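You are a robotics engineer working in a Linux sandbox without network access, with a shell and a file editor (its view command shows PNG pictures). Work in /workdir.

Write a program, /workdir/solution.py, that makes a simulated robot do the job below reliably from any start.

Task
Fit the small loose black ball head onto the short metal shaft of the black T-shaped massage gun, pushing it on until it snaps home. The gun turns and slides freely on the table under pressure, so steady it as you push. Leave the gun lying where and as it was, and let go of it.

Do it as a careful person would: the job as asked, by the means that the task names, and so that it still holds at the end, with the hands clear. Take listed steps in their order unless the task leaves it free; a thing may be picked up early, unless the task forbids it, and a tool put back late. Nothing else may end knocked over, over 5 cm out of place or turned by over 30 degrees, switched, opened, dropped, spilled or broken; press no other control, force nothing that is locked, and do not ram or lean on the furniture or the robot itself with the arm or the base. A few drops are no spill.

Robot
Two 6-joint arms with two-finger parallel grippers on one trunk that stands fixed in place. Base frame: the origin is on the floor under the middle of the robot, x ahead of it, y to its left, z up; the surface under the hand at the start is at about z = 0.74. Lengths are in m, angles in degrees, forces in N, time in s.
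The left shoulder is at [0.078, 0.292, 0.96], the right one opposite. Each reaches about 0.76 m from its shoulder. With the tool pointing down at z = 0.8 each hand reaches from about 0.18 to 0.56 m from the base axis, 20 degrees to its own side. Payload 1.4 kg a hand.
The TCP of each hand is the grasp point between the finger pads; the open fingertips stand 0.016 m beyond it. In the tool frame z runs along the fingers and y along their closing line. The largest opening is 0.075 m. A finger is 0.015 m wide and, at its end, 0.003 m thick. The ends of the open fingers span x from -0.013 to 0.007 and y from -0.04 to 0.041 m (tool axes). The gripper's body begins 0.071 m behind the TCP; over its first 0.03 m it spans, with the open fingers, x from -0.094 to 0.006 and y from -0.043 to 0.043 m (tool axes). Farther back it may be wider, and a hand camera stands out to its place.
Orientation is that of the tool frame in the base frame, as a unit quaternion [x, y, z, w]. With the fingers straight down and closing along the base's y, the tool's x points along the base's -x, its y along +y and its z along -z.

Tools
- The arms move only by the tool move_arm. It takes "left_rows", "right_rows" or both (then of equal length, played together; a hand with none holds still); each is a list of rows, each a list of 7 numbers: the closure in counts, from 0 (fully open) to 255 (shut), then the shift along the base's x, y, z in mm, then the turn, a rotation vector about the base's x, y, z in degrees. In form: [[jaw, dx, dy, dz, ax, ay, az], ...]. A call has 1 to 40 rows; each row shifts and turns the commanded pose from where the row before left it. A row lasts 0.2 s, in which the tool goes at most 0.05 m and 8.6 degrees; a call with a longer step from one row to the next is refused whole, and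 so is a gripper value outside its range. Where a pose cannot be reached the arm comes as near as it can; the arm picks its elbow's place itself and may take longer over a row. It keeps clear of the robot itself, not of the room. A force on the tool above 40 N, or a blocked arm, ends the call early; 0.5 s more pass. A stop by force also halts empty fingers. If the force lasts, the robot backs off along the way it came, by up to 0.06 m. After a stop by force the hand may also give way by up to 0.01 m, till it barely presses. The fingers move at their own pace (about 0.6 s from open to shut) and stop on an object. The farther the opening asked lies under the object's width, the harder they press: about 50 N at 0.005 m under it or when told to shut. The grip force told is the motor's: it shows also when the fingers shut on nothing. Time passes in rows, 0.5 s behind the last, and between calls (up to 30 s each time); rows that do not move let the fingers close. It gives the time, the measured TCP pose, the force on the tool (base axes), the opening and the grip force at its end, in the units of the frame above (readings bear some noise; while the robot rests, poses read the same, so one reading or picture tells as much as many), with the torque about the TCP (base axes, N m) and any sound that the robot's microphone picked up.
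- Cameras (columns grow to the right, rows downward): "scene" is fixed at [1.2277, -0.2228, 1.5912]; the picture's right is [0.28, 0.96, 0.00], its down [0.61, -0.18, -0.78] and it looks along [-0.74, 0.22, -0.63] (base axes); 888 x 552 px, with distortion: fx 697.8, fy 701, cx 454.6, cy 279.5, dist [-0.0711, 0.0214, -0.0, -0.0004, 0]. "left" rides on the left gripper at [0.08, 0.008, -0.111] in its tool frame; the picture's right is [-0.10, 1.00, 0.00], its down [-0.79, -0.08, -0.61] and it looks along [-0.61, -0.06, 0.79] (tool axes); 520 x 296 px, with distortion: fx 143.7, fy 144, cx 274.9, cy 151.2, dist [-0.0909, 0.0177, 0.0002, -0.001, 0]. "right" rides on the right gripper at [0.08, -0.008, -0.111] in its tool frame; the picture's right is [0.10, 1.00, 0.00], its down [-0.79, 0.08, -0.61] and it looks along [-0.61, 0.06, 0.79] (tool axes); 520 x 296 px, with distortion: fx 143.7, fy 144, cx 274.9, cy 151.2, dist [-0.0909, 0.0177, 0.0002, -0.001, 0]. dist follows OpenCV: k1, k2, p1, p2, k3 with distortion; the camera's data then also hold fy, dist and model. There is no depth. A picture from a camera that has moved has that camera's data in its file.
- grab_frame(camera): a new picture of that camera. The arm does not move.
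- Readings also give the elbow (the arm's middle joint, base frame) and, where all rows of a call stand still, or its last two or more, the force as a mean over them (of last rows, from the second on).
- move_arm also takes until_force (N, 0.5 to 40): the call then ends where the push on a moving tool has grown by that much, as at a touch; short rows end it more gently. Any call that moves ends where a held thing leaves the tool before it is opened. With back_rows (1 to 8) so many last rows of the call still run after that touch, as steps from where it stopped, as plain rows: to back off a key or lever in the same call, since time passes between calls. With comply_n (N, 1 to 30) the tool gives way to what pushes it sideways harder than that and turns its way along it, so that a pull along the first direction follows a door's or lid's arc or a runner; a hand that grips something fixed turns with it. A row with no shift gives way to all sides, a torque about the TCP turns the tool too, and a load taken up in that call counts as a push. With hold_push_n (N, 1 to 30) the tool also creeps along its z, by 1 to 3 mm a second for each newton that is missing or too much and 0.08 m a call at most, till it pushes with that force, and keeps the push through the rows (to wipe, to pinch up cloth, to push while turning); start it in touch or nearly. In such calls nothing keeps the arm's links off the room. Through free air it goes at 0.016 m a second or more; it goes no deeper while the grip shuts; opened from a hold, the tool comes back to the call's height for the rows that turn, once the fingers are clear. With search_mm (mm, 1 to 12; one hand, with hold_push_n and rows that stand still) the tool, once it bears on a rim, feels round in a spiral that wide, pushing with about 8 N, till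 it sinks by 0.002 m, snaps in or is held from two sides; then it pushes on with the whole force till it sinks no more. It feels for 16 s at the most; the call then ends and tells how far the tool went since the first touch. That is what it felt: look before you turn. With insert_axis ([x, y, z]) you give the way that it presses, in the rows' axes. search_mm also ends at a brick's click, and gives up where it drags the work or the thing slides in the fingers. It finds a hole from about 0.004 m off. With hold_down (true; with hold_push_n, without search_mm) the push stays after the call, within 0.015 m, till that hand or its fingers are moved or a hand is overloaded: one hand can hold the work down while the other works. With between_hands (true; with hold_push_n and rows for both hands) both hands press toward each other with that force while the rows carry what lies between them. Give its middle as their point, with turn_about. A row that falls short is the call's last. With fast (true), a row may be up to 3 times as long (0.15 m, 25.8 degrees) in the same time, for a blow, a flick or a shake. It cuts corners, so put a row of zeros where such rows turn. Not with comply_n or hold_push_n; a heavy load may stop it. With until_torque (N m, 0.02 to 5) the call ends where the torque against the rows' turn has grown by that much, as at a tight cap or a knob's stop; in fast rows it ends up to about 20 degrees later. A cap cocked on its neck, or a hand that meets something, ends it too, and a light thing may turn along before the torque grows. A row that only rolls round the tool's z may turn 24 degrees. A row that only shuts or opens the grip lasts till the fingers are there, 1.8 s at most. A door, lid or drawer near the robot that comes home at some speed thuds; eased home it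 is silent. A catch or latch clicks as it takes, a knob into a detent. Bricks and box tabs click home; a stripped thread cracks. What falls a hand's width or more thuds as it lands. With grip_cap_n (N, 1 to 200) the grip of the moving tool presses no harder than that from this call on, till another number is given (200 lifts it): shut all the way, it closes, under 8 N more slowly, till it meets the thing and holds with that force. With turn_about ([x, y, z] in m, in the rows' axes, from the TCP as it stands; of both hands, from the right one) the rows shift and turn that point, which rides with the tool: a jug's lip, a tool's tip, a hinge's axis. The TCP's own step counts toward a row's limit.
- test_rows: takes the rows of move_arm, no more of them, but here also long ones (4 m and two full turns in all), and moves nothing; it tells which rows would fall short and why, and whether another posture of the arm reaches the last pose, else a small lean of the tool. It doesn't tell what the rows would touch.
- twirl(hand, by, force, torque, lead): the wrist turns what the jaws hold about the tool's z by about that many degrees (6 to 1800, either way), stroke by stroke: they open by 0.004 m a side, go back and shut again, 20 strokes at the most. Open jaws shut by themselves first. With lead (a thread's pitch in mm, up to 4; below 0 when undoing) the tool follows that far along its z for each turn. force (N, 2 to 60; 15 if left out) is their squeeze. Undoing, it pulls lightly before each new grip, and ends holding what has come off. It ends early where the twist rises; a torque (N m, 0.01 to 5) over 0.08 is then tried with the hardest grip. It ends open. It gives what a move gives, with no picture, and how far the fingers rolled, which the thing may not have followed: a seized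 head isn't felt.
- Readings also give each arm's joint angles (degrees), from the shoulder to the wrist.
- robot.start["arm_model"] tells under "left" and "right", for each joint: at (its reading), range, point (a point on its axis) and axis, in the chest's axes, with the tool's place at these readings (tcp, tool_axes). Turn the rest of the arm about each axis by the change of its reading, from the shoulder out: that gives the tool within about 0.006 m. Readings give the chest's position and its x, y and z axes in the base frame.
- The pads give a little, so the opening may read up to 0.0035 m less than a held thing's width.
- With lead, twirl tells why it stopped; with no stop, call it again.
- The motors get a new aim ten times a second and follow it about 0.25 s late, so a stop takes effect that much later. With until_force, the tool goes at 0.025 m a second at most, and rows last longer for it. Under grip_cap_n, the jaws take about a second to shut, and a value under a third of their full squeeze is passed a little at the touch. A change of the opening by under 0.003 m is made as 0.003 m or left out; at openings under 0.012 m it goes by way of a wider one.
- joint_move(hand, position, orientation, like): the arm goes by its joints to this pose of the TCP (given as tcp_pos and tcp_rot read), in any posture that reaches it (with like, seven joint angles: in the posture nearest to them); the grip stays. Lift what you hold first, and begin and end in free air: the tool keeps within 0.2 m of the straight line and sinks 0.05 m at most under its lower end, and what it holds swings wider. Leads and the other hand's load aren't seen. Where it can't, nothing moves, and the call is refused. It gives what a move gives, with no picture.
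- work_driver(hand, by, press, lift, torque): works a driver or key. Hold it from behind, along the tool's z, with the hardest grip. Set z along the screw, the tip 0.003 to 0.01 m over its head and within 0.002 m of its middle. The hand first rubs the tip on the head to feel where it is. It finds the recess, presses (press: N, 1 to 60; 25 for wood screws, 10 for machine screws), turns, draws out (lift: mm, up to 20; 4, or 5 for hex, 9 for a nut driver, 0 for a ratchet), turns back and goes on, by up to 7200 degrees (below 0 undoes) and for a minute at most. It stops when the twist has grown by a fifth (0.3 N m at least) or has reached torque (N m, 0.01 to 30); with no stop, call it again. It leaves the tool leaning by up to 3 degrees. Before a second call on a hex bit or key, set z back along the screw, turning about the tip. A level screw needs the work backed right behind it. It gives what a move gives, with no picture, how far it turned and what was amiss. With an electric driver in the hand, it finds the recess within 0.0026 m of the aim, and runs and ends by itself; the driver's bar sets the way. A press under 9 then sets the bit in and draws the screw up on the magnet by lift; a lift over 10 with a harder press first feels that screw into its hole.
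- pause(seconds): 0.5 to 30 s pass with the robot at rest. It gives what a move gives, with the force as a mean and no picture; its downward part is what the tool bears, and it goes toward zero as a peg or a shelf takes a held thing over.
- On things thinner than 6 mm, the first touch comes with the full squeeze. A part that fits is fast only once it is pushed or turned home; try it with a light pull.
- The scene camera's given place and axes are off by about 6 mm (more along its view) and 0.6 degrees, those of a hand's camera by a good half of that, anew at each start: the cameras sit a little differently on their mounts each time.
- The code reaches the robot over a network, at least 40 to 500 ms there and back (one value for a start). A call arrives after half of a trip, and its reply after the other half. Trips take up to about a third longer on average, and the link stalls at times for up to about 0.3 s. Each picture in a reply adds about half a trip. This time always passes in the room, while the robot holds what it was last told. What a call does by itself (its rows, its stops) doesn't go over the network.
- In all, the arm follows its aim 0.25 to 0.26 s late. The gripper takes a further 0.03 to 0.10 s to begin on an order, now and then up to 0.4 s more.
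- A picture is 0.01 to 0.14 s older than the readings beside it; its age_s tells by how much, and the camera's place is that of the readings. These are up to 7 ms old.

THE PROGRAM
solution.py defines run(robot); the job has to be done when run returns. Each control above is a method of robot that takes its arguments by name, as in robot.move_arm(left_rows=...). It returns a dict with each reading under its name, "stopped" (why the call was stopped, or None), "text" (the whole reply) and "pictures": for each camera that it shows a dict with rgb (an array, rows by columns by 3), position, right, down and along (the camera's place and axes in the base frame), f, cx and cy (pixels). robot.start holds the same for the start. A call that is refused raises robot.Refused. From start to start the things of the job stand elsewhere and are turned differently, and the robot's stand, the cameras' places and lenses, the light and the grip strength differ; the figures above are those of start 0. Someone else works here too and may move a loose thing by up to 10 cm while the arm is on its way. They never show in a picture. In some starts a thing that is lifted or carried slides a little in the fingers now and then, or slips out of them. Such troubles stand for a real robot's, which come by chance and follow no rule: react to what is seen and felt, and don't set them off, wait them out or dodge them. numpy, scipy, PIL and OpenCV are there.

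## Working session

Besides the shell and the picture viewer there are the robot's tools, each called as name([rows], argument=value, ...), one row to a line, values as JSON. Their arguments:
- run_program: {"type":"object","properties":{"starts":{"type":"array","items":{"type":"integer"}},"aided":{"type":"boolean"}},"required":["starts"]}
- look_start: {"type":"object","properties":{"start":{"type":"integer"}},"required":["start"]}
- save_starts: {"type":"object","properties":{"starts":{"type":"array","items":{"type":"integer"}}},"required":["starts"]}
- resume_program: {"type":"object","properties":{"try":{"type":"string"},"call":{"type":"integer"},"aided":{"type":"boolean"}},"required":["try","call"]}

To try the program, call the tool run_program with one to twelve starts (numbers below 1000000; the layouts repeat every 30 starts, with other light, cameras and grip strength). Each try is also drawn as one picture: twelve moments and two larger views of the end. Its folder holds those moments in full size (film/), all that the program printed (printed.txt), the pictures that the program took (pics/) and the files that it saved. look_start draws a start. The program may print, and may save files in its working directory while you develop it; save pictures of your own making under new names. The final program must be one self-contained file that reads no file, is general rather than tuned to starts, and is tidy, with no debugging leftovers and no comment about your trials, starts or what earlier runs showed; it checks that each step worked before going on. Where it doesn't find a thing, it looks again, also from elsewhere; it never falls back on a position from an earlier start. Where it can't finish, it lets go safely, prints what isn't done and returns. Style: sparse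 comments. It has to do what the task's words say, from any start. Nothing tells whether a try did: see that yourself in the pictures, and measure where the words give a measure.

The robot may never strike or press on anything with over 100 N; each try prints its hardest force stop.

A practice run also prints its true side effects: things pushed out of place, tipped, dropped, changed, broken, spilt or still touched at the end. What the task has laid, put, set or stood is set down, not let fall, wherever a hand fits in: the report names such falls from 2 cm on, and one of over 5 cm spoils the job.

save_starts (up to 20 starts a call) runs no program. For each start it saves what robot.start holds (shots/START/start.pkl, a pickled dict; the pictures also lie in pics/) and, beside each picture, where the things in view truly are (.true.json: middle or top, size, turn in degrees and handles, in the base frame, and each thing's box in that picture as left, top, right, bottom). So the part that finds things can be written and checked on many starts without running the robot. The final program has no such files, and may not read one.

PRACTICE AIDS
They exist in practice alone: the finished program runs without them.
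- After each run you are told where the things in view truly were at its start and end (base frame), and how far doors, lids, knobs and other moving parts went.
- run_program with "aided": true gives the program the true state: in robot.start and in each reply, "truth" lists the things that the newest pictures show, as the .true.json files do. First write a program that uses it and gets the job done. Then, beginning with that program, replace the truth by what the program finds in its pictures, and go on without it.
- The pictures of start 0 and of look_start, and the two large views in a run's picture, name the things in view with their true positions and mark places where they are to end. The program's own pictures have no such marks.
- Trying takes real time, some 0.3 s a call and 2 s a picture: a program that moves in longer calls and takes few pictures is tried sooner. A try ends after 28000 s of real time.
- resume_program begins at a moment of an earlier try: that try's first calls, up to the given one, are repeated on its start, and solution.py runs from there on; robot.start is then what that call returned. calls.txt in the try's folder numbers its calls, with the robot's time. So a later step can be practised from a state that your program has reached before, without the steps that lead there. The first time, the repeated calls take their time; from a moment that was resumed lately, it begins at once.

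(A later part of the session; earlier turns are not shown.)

run_program(starts=[0,1,4,7,8,18,22,26], aided=true)

```text
start 0: the program ran to its end; ended at 94 s after 90 calls; force stops 0; side effects: none; picture: runs/031_start0/film.png
truly, at the start (base frame, m): massage gun middle [0.517, 0.164, 0.76], turned 27.0 degrees; ball head middle [0.47, -0.11, 0.755], turned -90.0 degrees; mate cup middle [0.658, -0.267, 0.788], turned -90.0 degrees; phone middle [0.747, -0.12, 0.79], turned -130.0 degrees; flask cup middle [0.658, -0.365, 0.972], turned -70.0 degrees
truly, at the end (base frame, m): massage gun middle [0.522, 0.17, 0.76], turned 19.0 degrees; ball head middle [0.576, 0.239, 0.761], turned -58.0 degrees; flat side panel middle [0.715, 0.219, 0.74], its own corners [[0.609, 0.277, 0.74], [0.607, 0.165, 0.74], [0.822, 0.161, 0.74], [0.824, 0.273, 0.74]], 100% lying open; flat side panel middle [0.776, 0.211, 0.741], its own corners [[0.672, 0.273, 0.741], [0.665, 0.162, 0.741], [0.88, 0.148, 0.74], [0.887, 0.26, 0.74]], 100% lying open; inner tier side panel middle [0.666, 0.506, 0.85], its own corners [[0.65, 0.56, 0.758], [0.682, 0.452, 0.758], [0.682, 0.452, 0.942], [0.65, 0.56, 0.942]], 5% lying open; panel sleeve middle [0.666, 0.506, 0.748], turned -164.0 degrees; inner tier steel tube middle [0.667, 0.502, 0.951], turned -164.0 degrees; panel sleeve middle [0.666, 0.506, 0.951], turned -164.0 degrees; phone middle [0.747, -0.12, 0.79], turned -130.0 degrees; loose steel tube middle [0.829, 0.003, 0.745], turned -90.0 degrees; loose steel tube middle [0.841, -0.022, 0.745], turned -92.0 degrees; rack shelf middle [0.886, 0.476, 0.85], turned -164.0 degrees; loose steel tube middle [0.87, -0.01, 0.745], turned -92.0 degrees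; loose steel tube middle [0.875, -0.042, 0.745], turned -92.0 degrees; mate cup middle [0.658, -0.267, 0.788], turned -90.0 degrees; middle tier side panel middle [0.618, 0.671, 0.85], its own corners [[0.602, 0.725, 0.758], [0.634, 0.617, 0.758], [0.634, 0.617, 0.942], [0.602, 0.725, 0.942]], 6% lying open
truly, parts that move: carton lid turns from 0 (shut) to 170 (open) degrees: -0 at the start, -0 to -0 on the way, -0 at the end

start 1: the program ran to its end; ended at 57 s after 75 calls; force stops 0; side effects: none; picture: runs/031_start1/film.png
truly, at the start (base frame, m): massage gun middle [0.363, 0.012, 0.76], turned -71.0 degrees; ball head middle [0.37, -0.11, 0.755], turned -90.0 degrees; mate cup middle [0.558, -0.267, 0.788], turned -90.0 degrees; flask cup middle [0.558, -0.365, 0.972], turned -70.0 degrees; vacuum flask middle [0.558, -0.365, 0.857], turned -70.0 degrees; flat side panel middle [0.615, 0.219, 0.74], its own corners [[0.509, 0.277, 0.74], [0.507, 0.165, 0.74], [0.722, 0.161, 0.74], [0.724, 0.273, 0.74]], 100% lying open; phone middle [0.647, -0.12, 0.79], turned -130.0 degrees; flat side panel middle [0.676, 0.211, 0.741], its own corners [[0.572, 0.273, 0.741], [0.565, 0.162, 0.741], [0.78, 0.148, 0.74], [0.787, 0.26, 0.74]], 100% lying open; inner tier steel tube middle [0.567, 0.502, 0.951], turned -164.0 degrees; panel sleeve middle [0.566, 0.506, 0.951], turned -164.0 degrees; inner tier side panel middle [0.566, 0.506, 0.85], its own corners [[0.55, 0.56, 0.758], [0.582, 0.452, 0.758], [0.582, 0.452, 0.942], [0.55, 0.56, 0.942]], 5% lying open; pen middle [0.55, -0.46, 0.745], turned -30.0 degrees; carton lid middle [0.733, -0.188, 0.795], turned to -0.0 degrees (shut 0.0, open 170.0); panel sleeve middle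 [0.566, 0.506, 0.748], turned -164.0 degrees; green carton middle [0.733, -0.188, 0.767], turned -130.0 degrees; black case middle [0.695, -0.366, 0.767], turned -130.0 degrees
truly, at the end (base frame, m): massage gun middle [0.363, 0.012, 0.76], turned -71.0 degrees; ball head middle [0.432, -0.043, 0.761], turned -82.0 degrees; phone middle [0.647, -0.12, 0.79], turned -130.0 degrees; mate cup middle [0.558, -0.267, 0.788], turned -90.0 degrees; flat side panel middle [0.615, 0.219, 0.74], its own corners [[0.509, 0.277, 0.74], [0.507, 0.165, 0.74], [0.722, 0.161, 0.74], [0.724, 0.273, 0.74]], 100% lying open; loose steel tube middle [0.729, 0.003, 0.745], turned -90.0 degrees; loose steel tube middle [0.741, -0.022, 0.745], turned -92.0 degrees; carton lid middle [0.733, -0.188, 0.795], turned to -0.0 degrees (shut 0.0, open 170.0); vacuum flask middle [0.558, -0.365, 0.857], turned -70.0 degrees; green carton middle [0.733, -0.188, 0.767], turned -130.0 degrees; flat side panel middle [0.676, 0.211, 0.741], its own corners [[0.572, 0.273, 0.741], [0.565, 0.162, 0.741], [0.78, 0.148, 0.74], [0.787, 0.26, 0.74]], 100% lying open; loose steel tube middle [0.77, -0.01, 0.745], turned -92.0 degrees; loose steel tube middle [0.775, -0.042, 0.745], turned -92.0 degrees; flask cup middle [0.558, -0.365, 0.972], turned -70.0 degrees; black case middle [0.695, -0.366, 0.767], turned -130.0 degrees; instruction leaflet middle [0.796, -0.286, 0.794], its own corners [[0.831, -0.159, 0.804], [0.678, -0.344, 0.806], [0.763, -0.413, 0.8], [0.913, -0.228, 0.779]], 100% lying open
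truly, parts that move: carton lid turns from 0 (shut) to 170 (open) degrees: -0 at the start, -0 to -0 on the way, -0 at the end

start 4: the program ran to its end; ended at 164 s after 158 calls; force stops 0; side effects: none; picture: runs/031_start4/film.png
truly, at the start (base frame, m): massage gun middle [0.385, 0.173, 0.76], turned -149.0 degrees; ball head middle [0.37, -0.06, 0.755], turned -90.0 degrees; mate cup middle [0.558, -0.217, 0.788], turned -90.0 degrees; flat side panel middle [0.615, 0.269, 0.74], its own corners [[0.509, 0.327, 0.74], [0.507, 0.215, 0.74], [0.722, 0.211, 0.74], [0.724, 0.323, 0.74]], 100% lying open; phone middle [0.647, -0.07, 0.79], turned -130.0 degrees; flask cup middle [0.558, -0.315, 0.972], turned -70.0 degrees; inner tier steel tube middle [0.567, 0.552, 0.951], turned -164.0 degrees; panel sleeve middle [0.566, 0.556, 0.951], turned -164.0 degrees; vacuum flask middle [0.558, -0.315, 0.857], turned -70.0 degrees; flat side panel middle [0.676, 0.261, 0.741], its own corners [[0.572, 0.323, 0.741], [0.565, 0.212, 0.741], [0.78, 0.198, 0.74], [0.787, 0.31, 0.74]], 100% lying open; inner tier side panel middle [0.566, 0.556, 0.85], its own corners [[0.55, 0.61, 0.758], [0.582, 0.502, 0.758], [0.582, 0.502, 0.942], [0.55, 0.61, 0.942]], 5% lying open
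truly, at the end (base frame, m): massage gun middle [0.332, 0.235, 0.76], turned -147.0 degrees; ball head middle [0.296, 0.155, 0.762], turned -56.0 degrees; flat side panel middle [0.615, 0.269, 0.74], its own corners [[0.509, 0.327, 0.74], [0.507, 0.215, 0.74], [0.722, 0.211, 0.74], [0.724, 0.323, 0.74]], 100% lying open; flat side panel middle [0.676, 0.261, 0.741], its own corners [[0.572, 0.323, 0.741], [0.565, 0.212, 0.741], [0.78, 0.198, 0.74], [0.787, 0.31, 0.74]], 100% lying open; inner tier side panel middle [0.566, 0.556, 0.85], its own corners [[0.55, 0.61, 0.758], [0.582, 0.502, 0.758], [0.582, 0.502, 0.942], [0.55, 0.61, 0.942]], 5% lying open; loose steel tube middle [0.729, 0.053, 0.745], turned -90.0 degrees; panel sleeve middle [0.566, 0.556, 0.748], turned -164.0 degrees; phone middle [0.647, -0.07, 0.79], turned -130.0 degrees; inner tier steel tube middle [0.567, 0.552, 0.951], turned -164.0 degrees; panel sleeve middle [0.566, 0.556, 0.951], turned -164.0 degrees; loose steel tube middle [0.741, 0.028, 0.745], turned -92.0 degrees; loose steel tube middle [0.77, 0.04, 0.745], turned -92.0 degrees; loose steel tube middle [0.775, 0.008, 0.745], turned -92.0 degrees
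truly, parts that move: carton lid turns from 0 (shut) to 170 (open) degrees: -0 at the start, -0 to -0 on the way, -0 at the end

start 7: the program ran to its end; ended at 20 s after 13 calls; force stops 0; side effects: gun head is still touched; picture: runs/031_start7/film.png
truly, at the start (base frame, m): massage gun middle [0.358, 0.146, 0.76], turned 167.0 degrees; ball head middle [0.42, -0.06, 0.755], turned -90.0 degrees; flask cup middle [0.608, -0.315, 0.972], turned -70.0 degrees; mate cup middle [0.608, -0.217, 0.788], turned -90.0 degrees; vacuum flask middle [0.608, -0.315, 0.857], turned -70.0 degrees; phone middle [0.697, -0.07, 0.79], turned -130.0 degrees; panel sleeve middle [0.616, 0.556, 0.951], turned -164.0 degrees; flat side panel middle [0.665, 0.269, 0.74], its own corners [[0.559, 0.327, 0.74], [0.557, 0.215, 0.74], [0.772, 0.211, 0.74], [0.774, 0.323, 0.74]], 100% lying open
truly, at the end (base frame, m): massage gun middle [0.322, 0.077, 0.76], turned 166.0 degrees; ball head middle [0.414, -0.062, 0.803], turned -91.0 degrees; mate cup middle [0.608, -0.217, 0.788], turned -90.0 degrees; phone middle [0.697, -0.07, 0.79], turned -130.0 degrees; vacuum flask middle [0.608, -0.315, 0.857], turned -70.0 degrees; flat side panel middle [0.665, 0.269, 0.74], its own corners [[0.559, 0.327, 0.74], [0.557, 0.215, 0.74], [0.772, 0.211, 0.74], [0.774, 0.323, 0.74]], 100% lying open; carton lid middle [0.783, -0.138, 0.795], turned to -0.0 degrees (shut 0.0, open 170.0); green carton middle [0.783, -0.138, 0.767], turned -130.0 degrees; flat side panel middle [0.726, 0.261, 0.741], its own corners [[0.622, 0.323, 0.741], [0.615, 0.212, 0.741], [0.83, 0.198, 0.74], [0.837, 0.31, 0.74]], 100% lying open; loose steel tube middle [0.779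, 0.053, 0.745], turned -90.0 degrees; loose steel tube middle [0.791, 0.028, 0.745], turned -92.0 degrees; loose steel tube middle [0.825, 0.008, 0.745], turned -92.0 degrees; loose steel tube middle [0.82, 0.04, 0.745], turned -92.0 degrees
truly, parts that move: carton lid turns from 0 (shut) to 170 (open) degrees: -0 at the start, -0 to -0 on the way, -0 at the end
Not done: no posture lets both hands work on the gun.

start 8: the program ran to its end; ended at 89 s after 88 calls; force stops 0; side effects: gun head is still touched; picture: runs/031_start8/film.png
truly, at the start (base frame, m): massage gun middle [0.57, 0.1, 0.76], turned -109.0 degrees; ball head middle [0.42, -0.06, 0.755], turned -90.0 degrees; flat side panel middle [0.665, 0.269, 0.74], its own corners [[0.559, 0.327, 0.74], [0.557, 0.215, 0.74], [0.772, 0.211, 0.74], [0.774, 0.323, 0.74]], 100% lying open; mate cup middle [0.608, -0.217, 0.788], turned -90.0 degrees; flask cup middle [0.608, -0.315, 0.972], turned -70.0 degrees; vacuum flask middle [0.608, -0.315, 0.857], turned -70.0 degrees; flat side panel middle [0.726, 0.261, 0.741], its own corners [[0.622, 0.323, 0.741], [0.615, 0.212, 0.741], [0.83, 0.198, 0.74], [0.837, 0.31, 0.74]], 100% lying open; phone middle [0.697, -0.07, 0.79], turned -130.0 degrees
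truly, at the end (base frame, m): massage gun middle [0.57, 0.1, 0.76], turned -109.0 degrees; ball head middle [0.412, -0.063, 0.806], turned -91.0 degrees; flat side panel middle [0.665, 0.269, 0.74], its own corners [[0.559, 0.327, 0.74], [0.557, 0.215, 0.74], [0.772, 0.211, 0.74], [0.774, 0.323, 0.74]], 100% lying open; flat side panel middle [0.726, 0.261, 0.741], its own corners [[0.622, 0.323, 0.741], [0.615, 0.212, 0.741], [0.83, 0.198, 0.74], [0.837, 0.31, 0.74]], 100% lying open; phone middle [0.697, -0.07, 0.79], turned -130.0 degrees; mate cup middle [0.608, -0.217, 0.788], turned -90.0 degrees; loose steel tube middle [0.779, 0.053, 0.745], turned -90.0 degrees; loose steel tube middle [0.791, 0.028, 0.745], turned -92.0 degrees; vacuum flask middle [0.608, -0.315, 0.857], turned -70.0 degrees; carton lid middle [0.783, -0.138, 0.795], turned to -0.0 degrees (shut 0.0, open 170.0); green carton middle [0.783, -0.138, 0.767], turned -130.0 degrees; flask cup middle [0.608, -0.315, 0.972], turned -70.0 degrees; pen middle [0.6, -0.41, 0.745], turned -30.0 degrees; black case middle [0.745, -0.316, 0.767], turned -130.0 degrees; inner tier side panel middle [0.616, 0.556, 0.85], its own corners [[0.6, 0.61, 0.758], [0.632, 0.502, 0.758], [0.632, 0.502, 0.942], [0.6, 0.61, 0.942]], 5% lying open
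truly, parts that move: carton lid turns from 0 (shut) to 170 (open) degrees: -0 at the start, -0 to -0 on the way, -0 at the end
Not done: the gun could not be gripped.

start 18: the program ran to its end; ended at 132 s after 172 calls; force stops 0; side effects: none; picture: runs/031_start18/film.png
truly, at the start (base frame, m): massage gun middle [0.547, 0.091, 0.76], turned 128.0 degrees; ball head middle [0.47, -0.06, 0.755], turned -90.0 degrees; mate cup middle [0.658, -0.217, 0.788], turned -90.0 degrees; flask cup middle [0.658, -0.315, 0.972], turned -70.0 degrees; vacuum flask middle [0.658, -0.315, 0.857], turned -70.0 degrees; flat side panel middle [0.715, 0.269, 0.74], its own corners [[0.608, 0.327, 0.74], [0.607, 0.215, 0.74], [0.821, 0.211, 0.74], [0.823, 0.323, 0.74]], 100% lying open
truly, at the end (base frame, m): massage gun middle [0.558, 0.079, 0.76], turned 134.0 degrees; ball head middle [0.473, 0.1, 0.754], turned -39.0 degrees; phone middle [0.747, -0.07, 0.79], turned -130.0 degrees; flat side panel middle [0.715, 0.269, 0.74], its own corners [[0.608, 0.327, 0.74], [0.607, 0.215, 0.74], [0.821, 0.211, 0.74], [0.823, 0.323, 0.74]], 100% lying open; loose steel tube middle [0.829, 0.054, 0.745], turned -90.0 degrees; loose steel tube middle [0.841, 0.028, 0.745], turned -92.0 degrees; flat side panel middle [0.776, 0.261, 0.741], its own corners [[0.672, 0.323, 0.741], [0.665, 0.212, 0.741], [0.88, 0.199, 0.74], [0.887, 0.31, 0.74]], 100% lying open; mate cup middle [0.658, -0.217, 0.788], turned -90.0 degrees; loose steel tube middle [0.87, 0.04, 0.745], turned -92.0 degrees; loose steel tube middle [0.875, 0.008, 0.745], turned -92.0 degrees; carton lid middle [0.833, -0.138, 0.795], turned to -0.0 degrees (shut 0.0, open 170.0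); green carton middle [0.833, -0.138, 0.767], turned -129.0 degrees; vacuum flask middle [0.658, -0.315, 0.857], turned -70.0 degrees; flask cup middle [0.658, -0.315, 0.972], turned -70.0 degrees
truly, parts that move: carton lid turns from 0 (shut) to 170 (open) degrees: -0 at the start, -0 to -0 on the way, -0 at the end

start 22: the program ran to its end; ended at 19 s after 16 calls; force stops 0; side effects: gun head is still touched; picture: runs/031_start22/film.png
truly, at the start (base frame, m): massage gun middle [0.448, 0.161, 0.76], turned -89.0 degrees; ball head middle [0.42, -0.06, 0.755], turned -90.0 degrees; mate cup middle [0.608, -0.217, 0.788], turned -90.0 degrees; flask cup middle [0.608, -0.315, 0.972], turned -70.0 degrees; vacuum flask middle [0.608, -0.315, 0.857], turned -70.0 degrees; flat side panel middle [0.665, 0.269, 0.74], its own corners [[0.559, 0.327, 0.74], [0.557, 0.215, 0.74], [0.772, 0.211, 0.74], [0.774, 0.323, 0.74]], 100% lying open; phone middle [0.697, -0.07, 0.79], turned -130.0 degrees; flat side panel middle [0.726, 0.261, 0.741], its own corners [[0.622, 0.323, 0.741], [0.615, 0.212, 0.741], [0.83, 0.198, 0.74], [0.837, 0.31, 0.74]], 100% lying open; inner tier steel tube middle [0.617, 0.552, 0.951], turned -164.0 degrees; panel sleeve middle [0.616, 0.556, 0.951], turned -164.0 degrees
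truly, at the end (base frame, m): massage gun middle [0.407, 0.242, 0.76], turned -72.0 degrees; ball head middle [0.416, -0.061, 0.804], turned -90.0 degrees; mate cup middle [0.608, -0.217, 0.788], turned -90.0 degrees; flat side panel middle [0.665, 0.269, 0.74], its own corners [[0.559, 0.327, 0.74], [0.557, 0.215, 0.74], [0.772, 0.211, 0.74], [0.774, 0.323, 0.74]], 100% lying open; phone middle [0.697, -0.07, 0.79], turned -130.0 degrees; vacuum flask middle [0.608, -0.315, 0.857], turned -70.0 degrees; flat side panel middle [0.726, 0.261, 0.741], its own corners [[0.622, 0.323, 0.741], [0.615, 0.212, 0.741], [0.83, 0.198, 0.74], [0.837, 0.31, 0.74]], 100% lying open; flask cup middle [0.608, -0.315, 0.972], turned -70.0 degrees; carton lid middle [0.783, -0.138, 0.795], turned to -0.0 degrees (shut 0.0, open 170.0); green carton middle [0.783, -0.138, 0.767], turned -130.0 degrees; loose steel tube middle [0.779, 0.053, 0.745], turned -90.0 degrees; loose steel tube middle [0.791, 0.028, 0.745], turned -92.0 degrees; pen middle [0.6, -0.41, 0.745], turned -30.0 degrees; black case middle [0.745, -0.316, 0.767], turned -130.0 degrees; loose steel tube middle [0.825, 0.008, 0.745], turned -92.0 degrees; loose steel tube middle [0.82, 0.04, 0.745], turned -92.0 degrees
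truly, parts that move: carton lid turns from 0 (shut) to 170 (open) degrees: -0 at the start, -0 to -0 on the way, -0 at the end
Not done: no posture lets both hands work on the gun.

start 26: the program ran to its end; ended at 100 s after 115 calls; force stops 0; side effects: none; picture: runs/031_start26/film.png
truly, at the start (base frame, m): massage gun middle [0.496, 0.076, 0.76], turned 10.0 degrees; ball head middle [0.42, -0.11, 0.755], turned -90.0 degrees; flask cup middle [0.608, -0.365, 0.972], turned -70.0 degrees; mate cup middle [0.608, -0.267, 0.788], turned -90.0 degrees; vacuum flask middle [0.608, -0.365, 0.857], turned -70.0 degrees; phone middle [0.697, -0.12, 0.79], turned -130.0 degrees
truly, at the end (base frame, m): massage gun middle [0.5, 0.076, 0.76], turned 9.0 degrees; ball head middle [0.566, 0.134, 0.761], turned -76.0 degrees; flat side panel middle [0.665, 0.219, 0.74], its own corners [[0.559, 0.277, 0.74], [0.557, 0.165, 0.74], [0.772, 0.161, 0.74], [0.774, 0.273, 0.74]], 100% lying open; flat side panel middle [0.726, 0.211, 0.741], its own corners [[0.622, 0.273, 0.741], [0.615, 0.162, 0.741], [0.83, 0.148, 0.74], [0.837, 0.26, 0.74]], 100% lying open; loose steel tube middle [0.779, 0.003, 0.745], turned -90.0 degrees; loose steel tube middle [0.791, -0.022, 0.745], turned -92.0 degrees; phone middle [0.697, -0.12, 0.79], turned -130.0 degrees; loose steel tube middle [0.82, -0.01, 0.745], turned -92.0 degrees; loose steel tube middle [0.825, -0.042, 0.745], turned -92.0 degrees; mate cup middle [0.608, -0.267, 0.788], turned -90.0 degrees; carton lid middle [0.783, -0.188, 0.795], turned to -0.0 degrees (shut 0.0, open 170.0); green carton middle [0.783, -0.188, 0.767], turned -130.0 degrees; rack shelf middle [0.836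, 0.476, 0.85], turned -164.0 degrees; rack shelf middle [1.009, 0.243, 0.763], turned -90.0 degrees; vacuum flask middle [0.608, -0.365, 0.857], turned -70.0 degrees
truly, parts that move: carton lid turns from 0 (shut) to 170 (open) degrees: -0 at the start, -0 to -0 on the way, -0 at the end
```

```bash
cd /workdir; python3 dev/sum.py 031
```

```text
031_start0 3.00 left hold [-61.7 -92.1] 259/45/-11 fit 172/30/0 np2 err[1.2 0.3 1.6] tilt3/1 tries1 END 90 93.2 (([ 27.5, 0.7, 0. ]), 1)
         47  53.7 mo !!', {'heard': 'snap'})
031_start1 0.65 right hold [-96. 0.8] 176/30/-7 fit 178/-30/-1 np2 err[ 0.3 -0.3 0.8] tilt2/1 tries1 END 75 56.4 (([ 28.5, 0.3, 0. ]), 1)
         49  39.0 mo !!', {'heard': 'snap'})
031_start4 2.10 right hold [-95. -0.8] 3/-20/-8 fit 30/45/1 np3 err[ -2.2 -10.6 6. ] tilt3/1 tries3 END 158 162.8 (([ 27.8, 0.5, 1. ]), 1)
031_start7 1.11 right hold [-60.8 -45. ] 86/-30/7 fit 152/10/0 np2 tries0 END 13 19.7 (([-168.9, 65.6, 42. ]), 6)
      ## trouble in  hold_gun no posture lets both hands work on the gun
031_start8 2.83 right hold [-61.7 -73.7] 260/40/-12 fit 4/44/-0 np7 tries0 END 88 88.9 (([ 159.6, -143.3, 45. ]), 1)
      ## trouble in  hold_gun the gun could not be gripped
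031_start18 2.25 left hold [-61.7 -38.3] 100/40/12 fit 12/45/0 np2 err[ 4.6 -6.4 -22. ] tilt8/0 tries4 END 172 131.5 (([28.2, -0.4, -7. ]), 47)
         84  67.5 mo !!', {'stopped': 'stopped in row 8 (left hand): the arm was blocked (arm near the other arm); the commanded pose is now the measured one', 'stops so far': 1, 'stopped in row 8 (left hand)': 'the arm was blocked (arm near the other
         85  68.9 mo !!', {'stops so far': 1})
         86  70.9 mo !!', {'stops so far': 1})
         89  72.8 mo !!', {'stops so far': 1})
         90  73.8 mo !!', {'stops so far': 1})
         91  74.8 mo !!', {'stops so far': 1})
         92  75.6 mo !!', {'stops so far': 1})
         93  76.4 mo !!', {'stops so far': 1})
         97  77.8 mo !!', {'stops so far': 1})
         98  78.6 mo !!', {'stops so far': 1})
         99  79.4 mo !!', {'stops so far': 1})
        100  80.2 mo !!', {'stops so far': 1})
        101  81.0 mo !!', {'stops so far': 1})
        102  81.8 mo !!', {'stops so far': 1})
        103  82.5 mo !!', {'stops so far': 1})
        104  83.3 mo !!', {'stops so far': 1})
        108  84.7 mo !!', {'stops so far': 1})
        109  85.5 mo !!', {'stops so far': 1})
        110  86.3 mo !!', {'stops so far': 1})
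        111  88.1 mo !!', {'stops so far': 1})
        114  90.4 mo !!', {'stopped': 'stopped in row 7 (left hand): the arm was blocked (arm near the other arm); the commanded pose is now the measured one', 'stops so far': 2, 'stopped in row 7 (left hand)': 'the arm was blocked (arm near the other
        115  91.8 mo !!', {'stops so far': 2})
        116  93.8 mo !!', {'stops so far': 2})
        119  95.8 mo !!', {'stops so far': 2})
        120  96.8 mo !!', {'stops so far': 2})
        121  97.8 mo !!', {'stops so far': 2})
        122  98.6 mo !!', {'stops so far': 2})
        123  99.4 mo !!', {'stops so far': 2})
        124 100.2 mo !!', {'stops so far': 2})
        125 101.0 mo !!', {'stops so far': 2})
        126 101.8 mo !!', {'stops so far': 2})
        127 102.6 mo !!', {'stops so far': 2})
        131 103.9 mo !!', {'stops so far': 2})
        132 104.7 mo !!', {'stops so far': 2})
        136 106.1 mo !!', {'stops so far': 2})
        137 106.9 mo !!', {'stops so far': 2})
        141 108.3 mo !!', {'stops so far': 2})
        142 109.1 mo !!', {'stops so far': 2})
        143 109.9 mo !!', {'stops so far': 2})
        144 110.7 mo !!', {'stops so far': 2})
        145 111.5 mo !!', {'stops so far': 2})
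        146 112.2 mo !!', {'stops so far': 2})
        147 113.0 mo !!', {'stops so far': 2})
        148 113.8 mo !!', {'stops so far': 2})
        152 115.3 mo !!', {'stops so far': 2})
        153 116.2 mo !!', {'stops so far': 2})
        154 117.0 mo !!', {'stops so far': 2})
        155 118.0 mo !!', {'left hand out of reach, approached as far as the arm can': 'row 2 (row 2: the arm would meet the other arm; short by 0.004 m and 1.0 degrees)', 'stops so far': 2})
        158 119.3 mo !!', {'stopped': 'stopped in row 2 (left hand): the arm was blocked (arm near the other arm); the commanded pose is now the measured one', 'stops so far': 3, 'stopped in row 2 (left hand)': 'the arm was blocked (arm near the other
        159 121.5 mo !!', {'stops so far': 3})
        160 123.5 mo !!', {'stops so far': 3})
        163 125.9 mo !!', {'stops so far': 3})
        164 126.9 mo !!', {'stops so far': 3})
        165 128.4 mo !!', {'stops so far': 3})
        168 129.9 mo !!', {'stops so far': 3})
        169 131.5 mo !!', {'stops so far': 3})
031_start22 2.02 right hold [-60.8 -69. ] 271/-10/-8 fit 190/-31/-1 np2 tries0 END 16 18.4 (([ 245. , -132.1, 43. ]), 0)
      ## trouble in  hold_gun no posture lets both hands work on the gun
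031_start26 1.98 left hold [-60. -61.] 90/-30/0 fit 159/23/-6 np2 err[ 0.6 -0.5 0.4] tilt2/1 tries1 END 115 99.5 (([28.3, -0. , 0. ]), 1)
         81  71.8 mo !!', {'heard': 'snap'})
```

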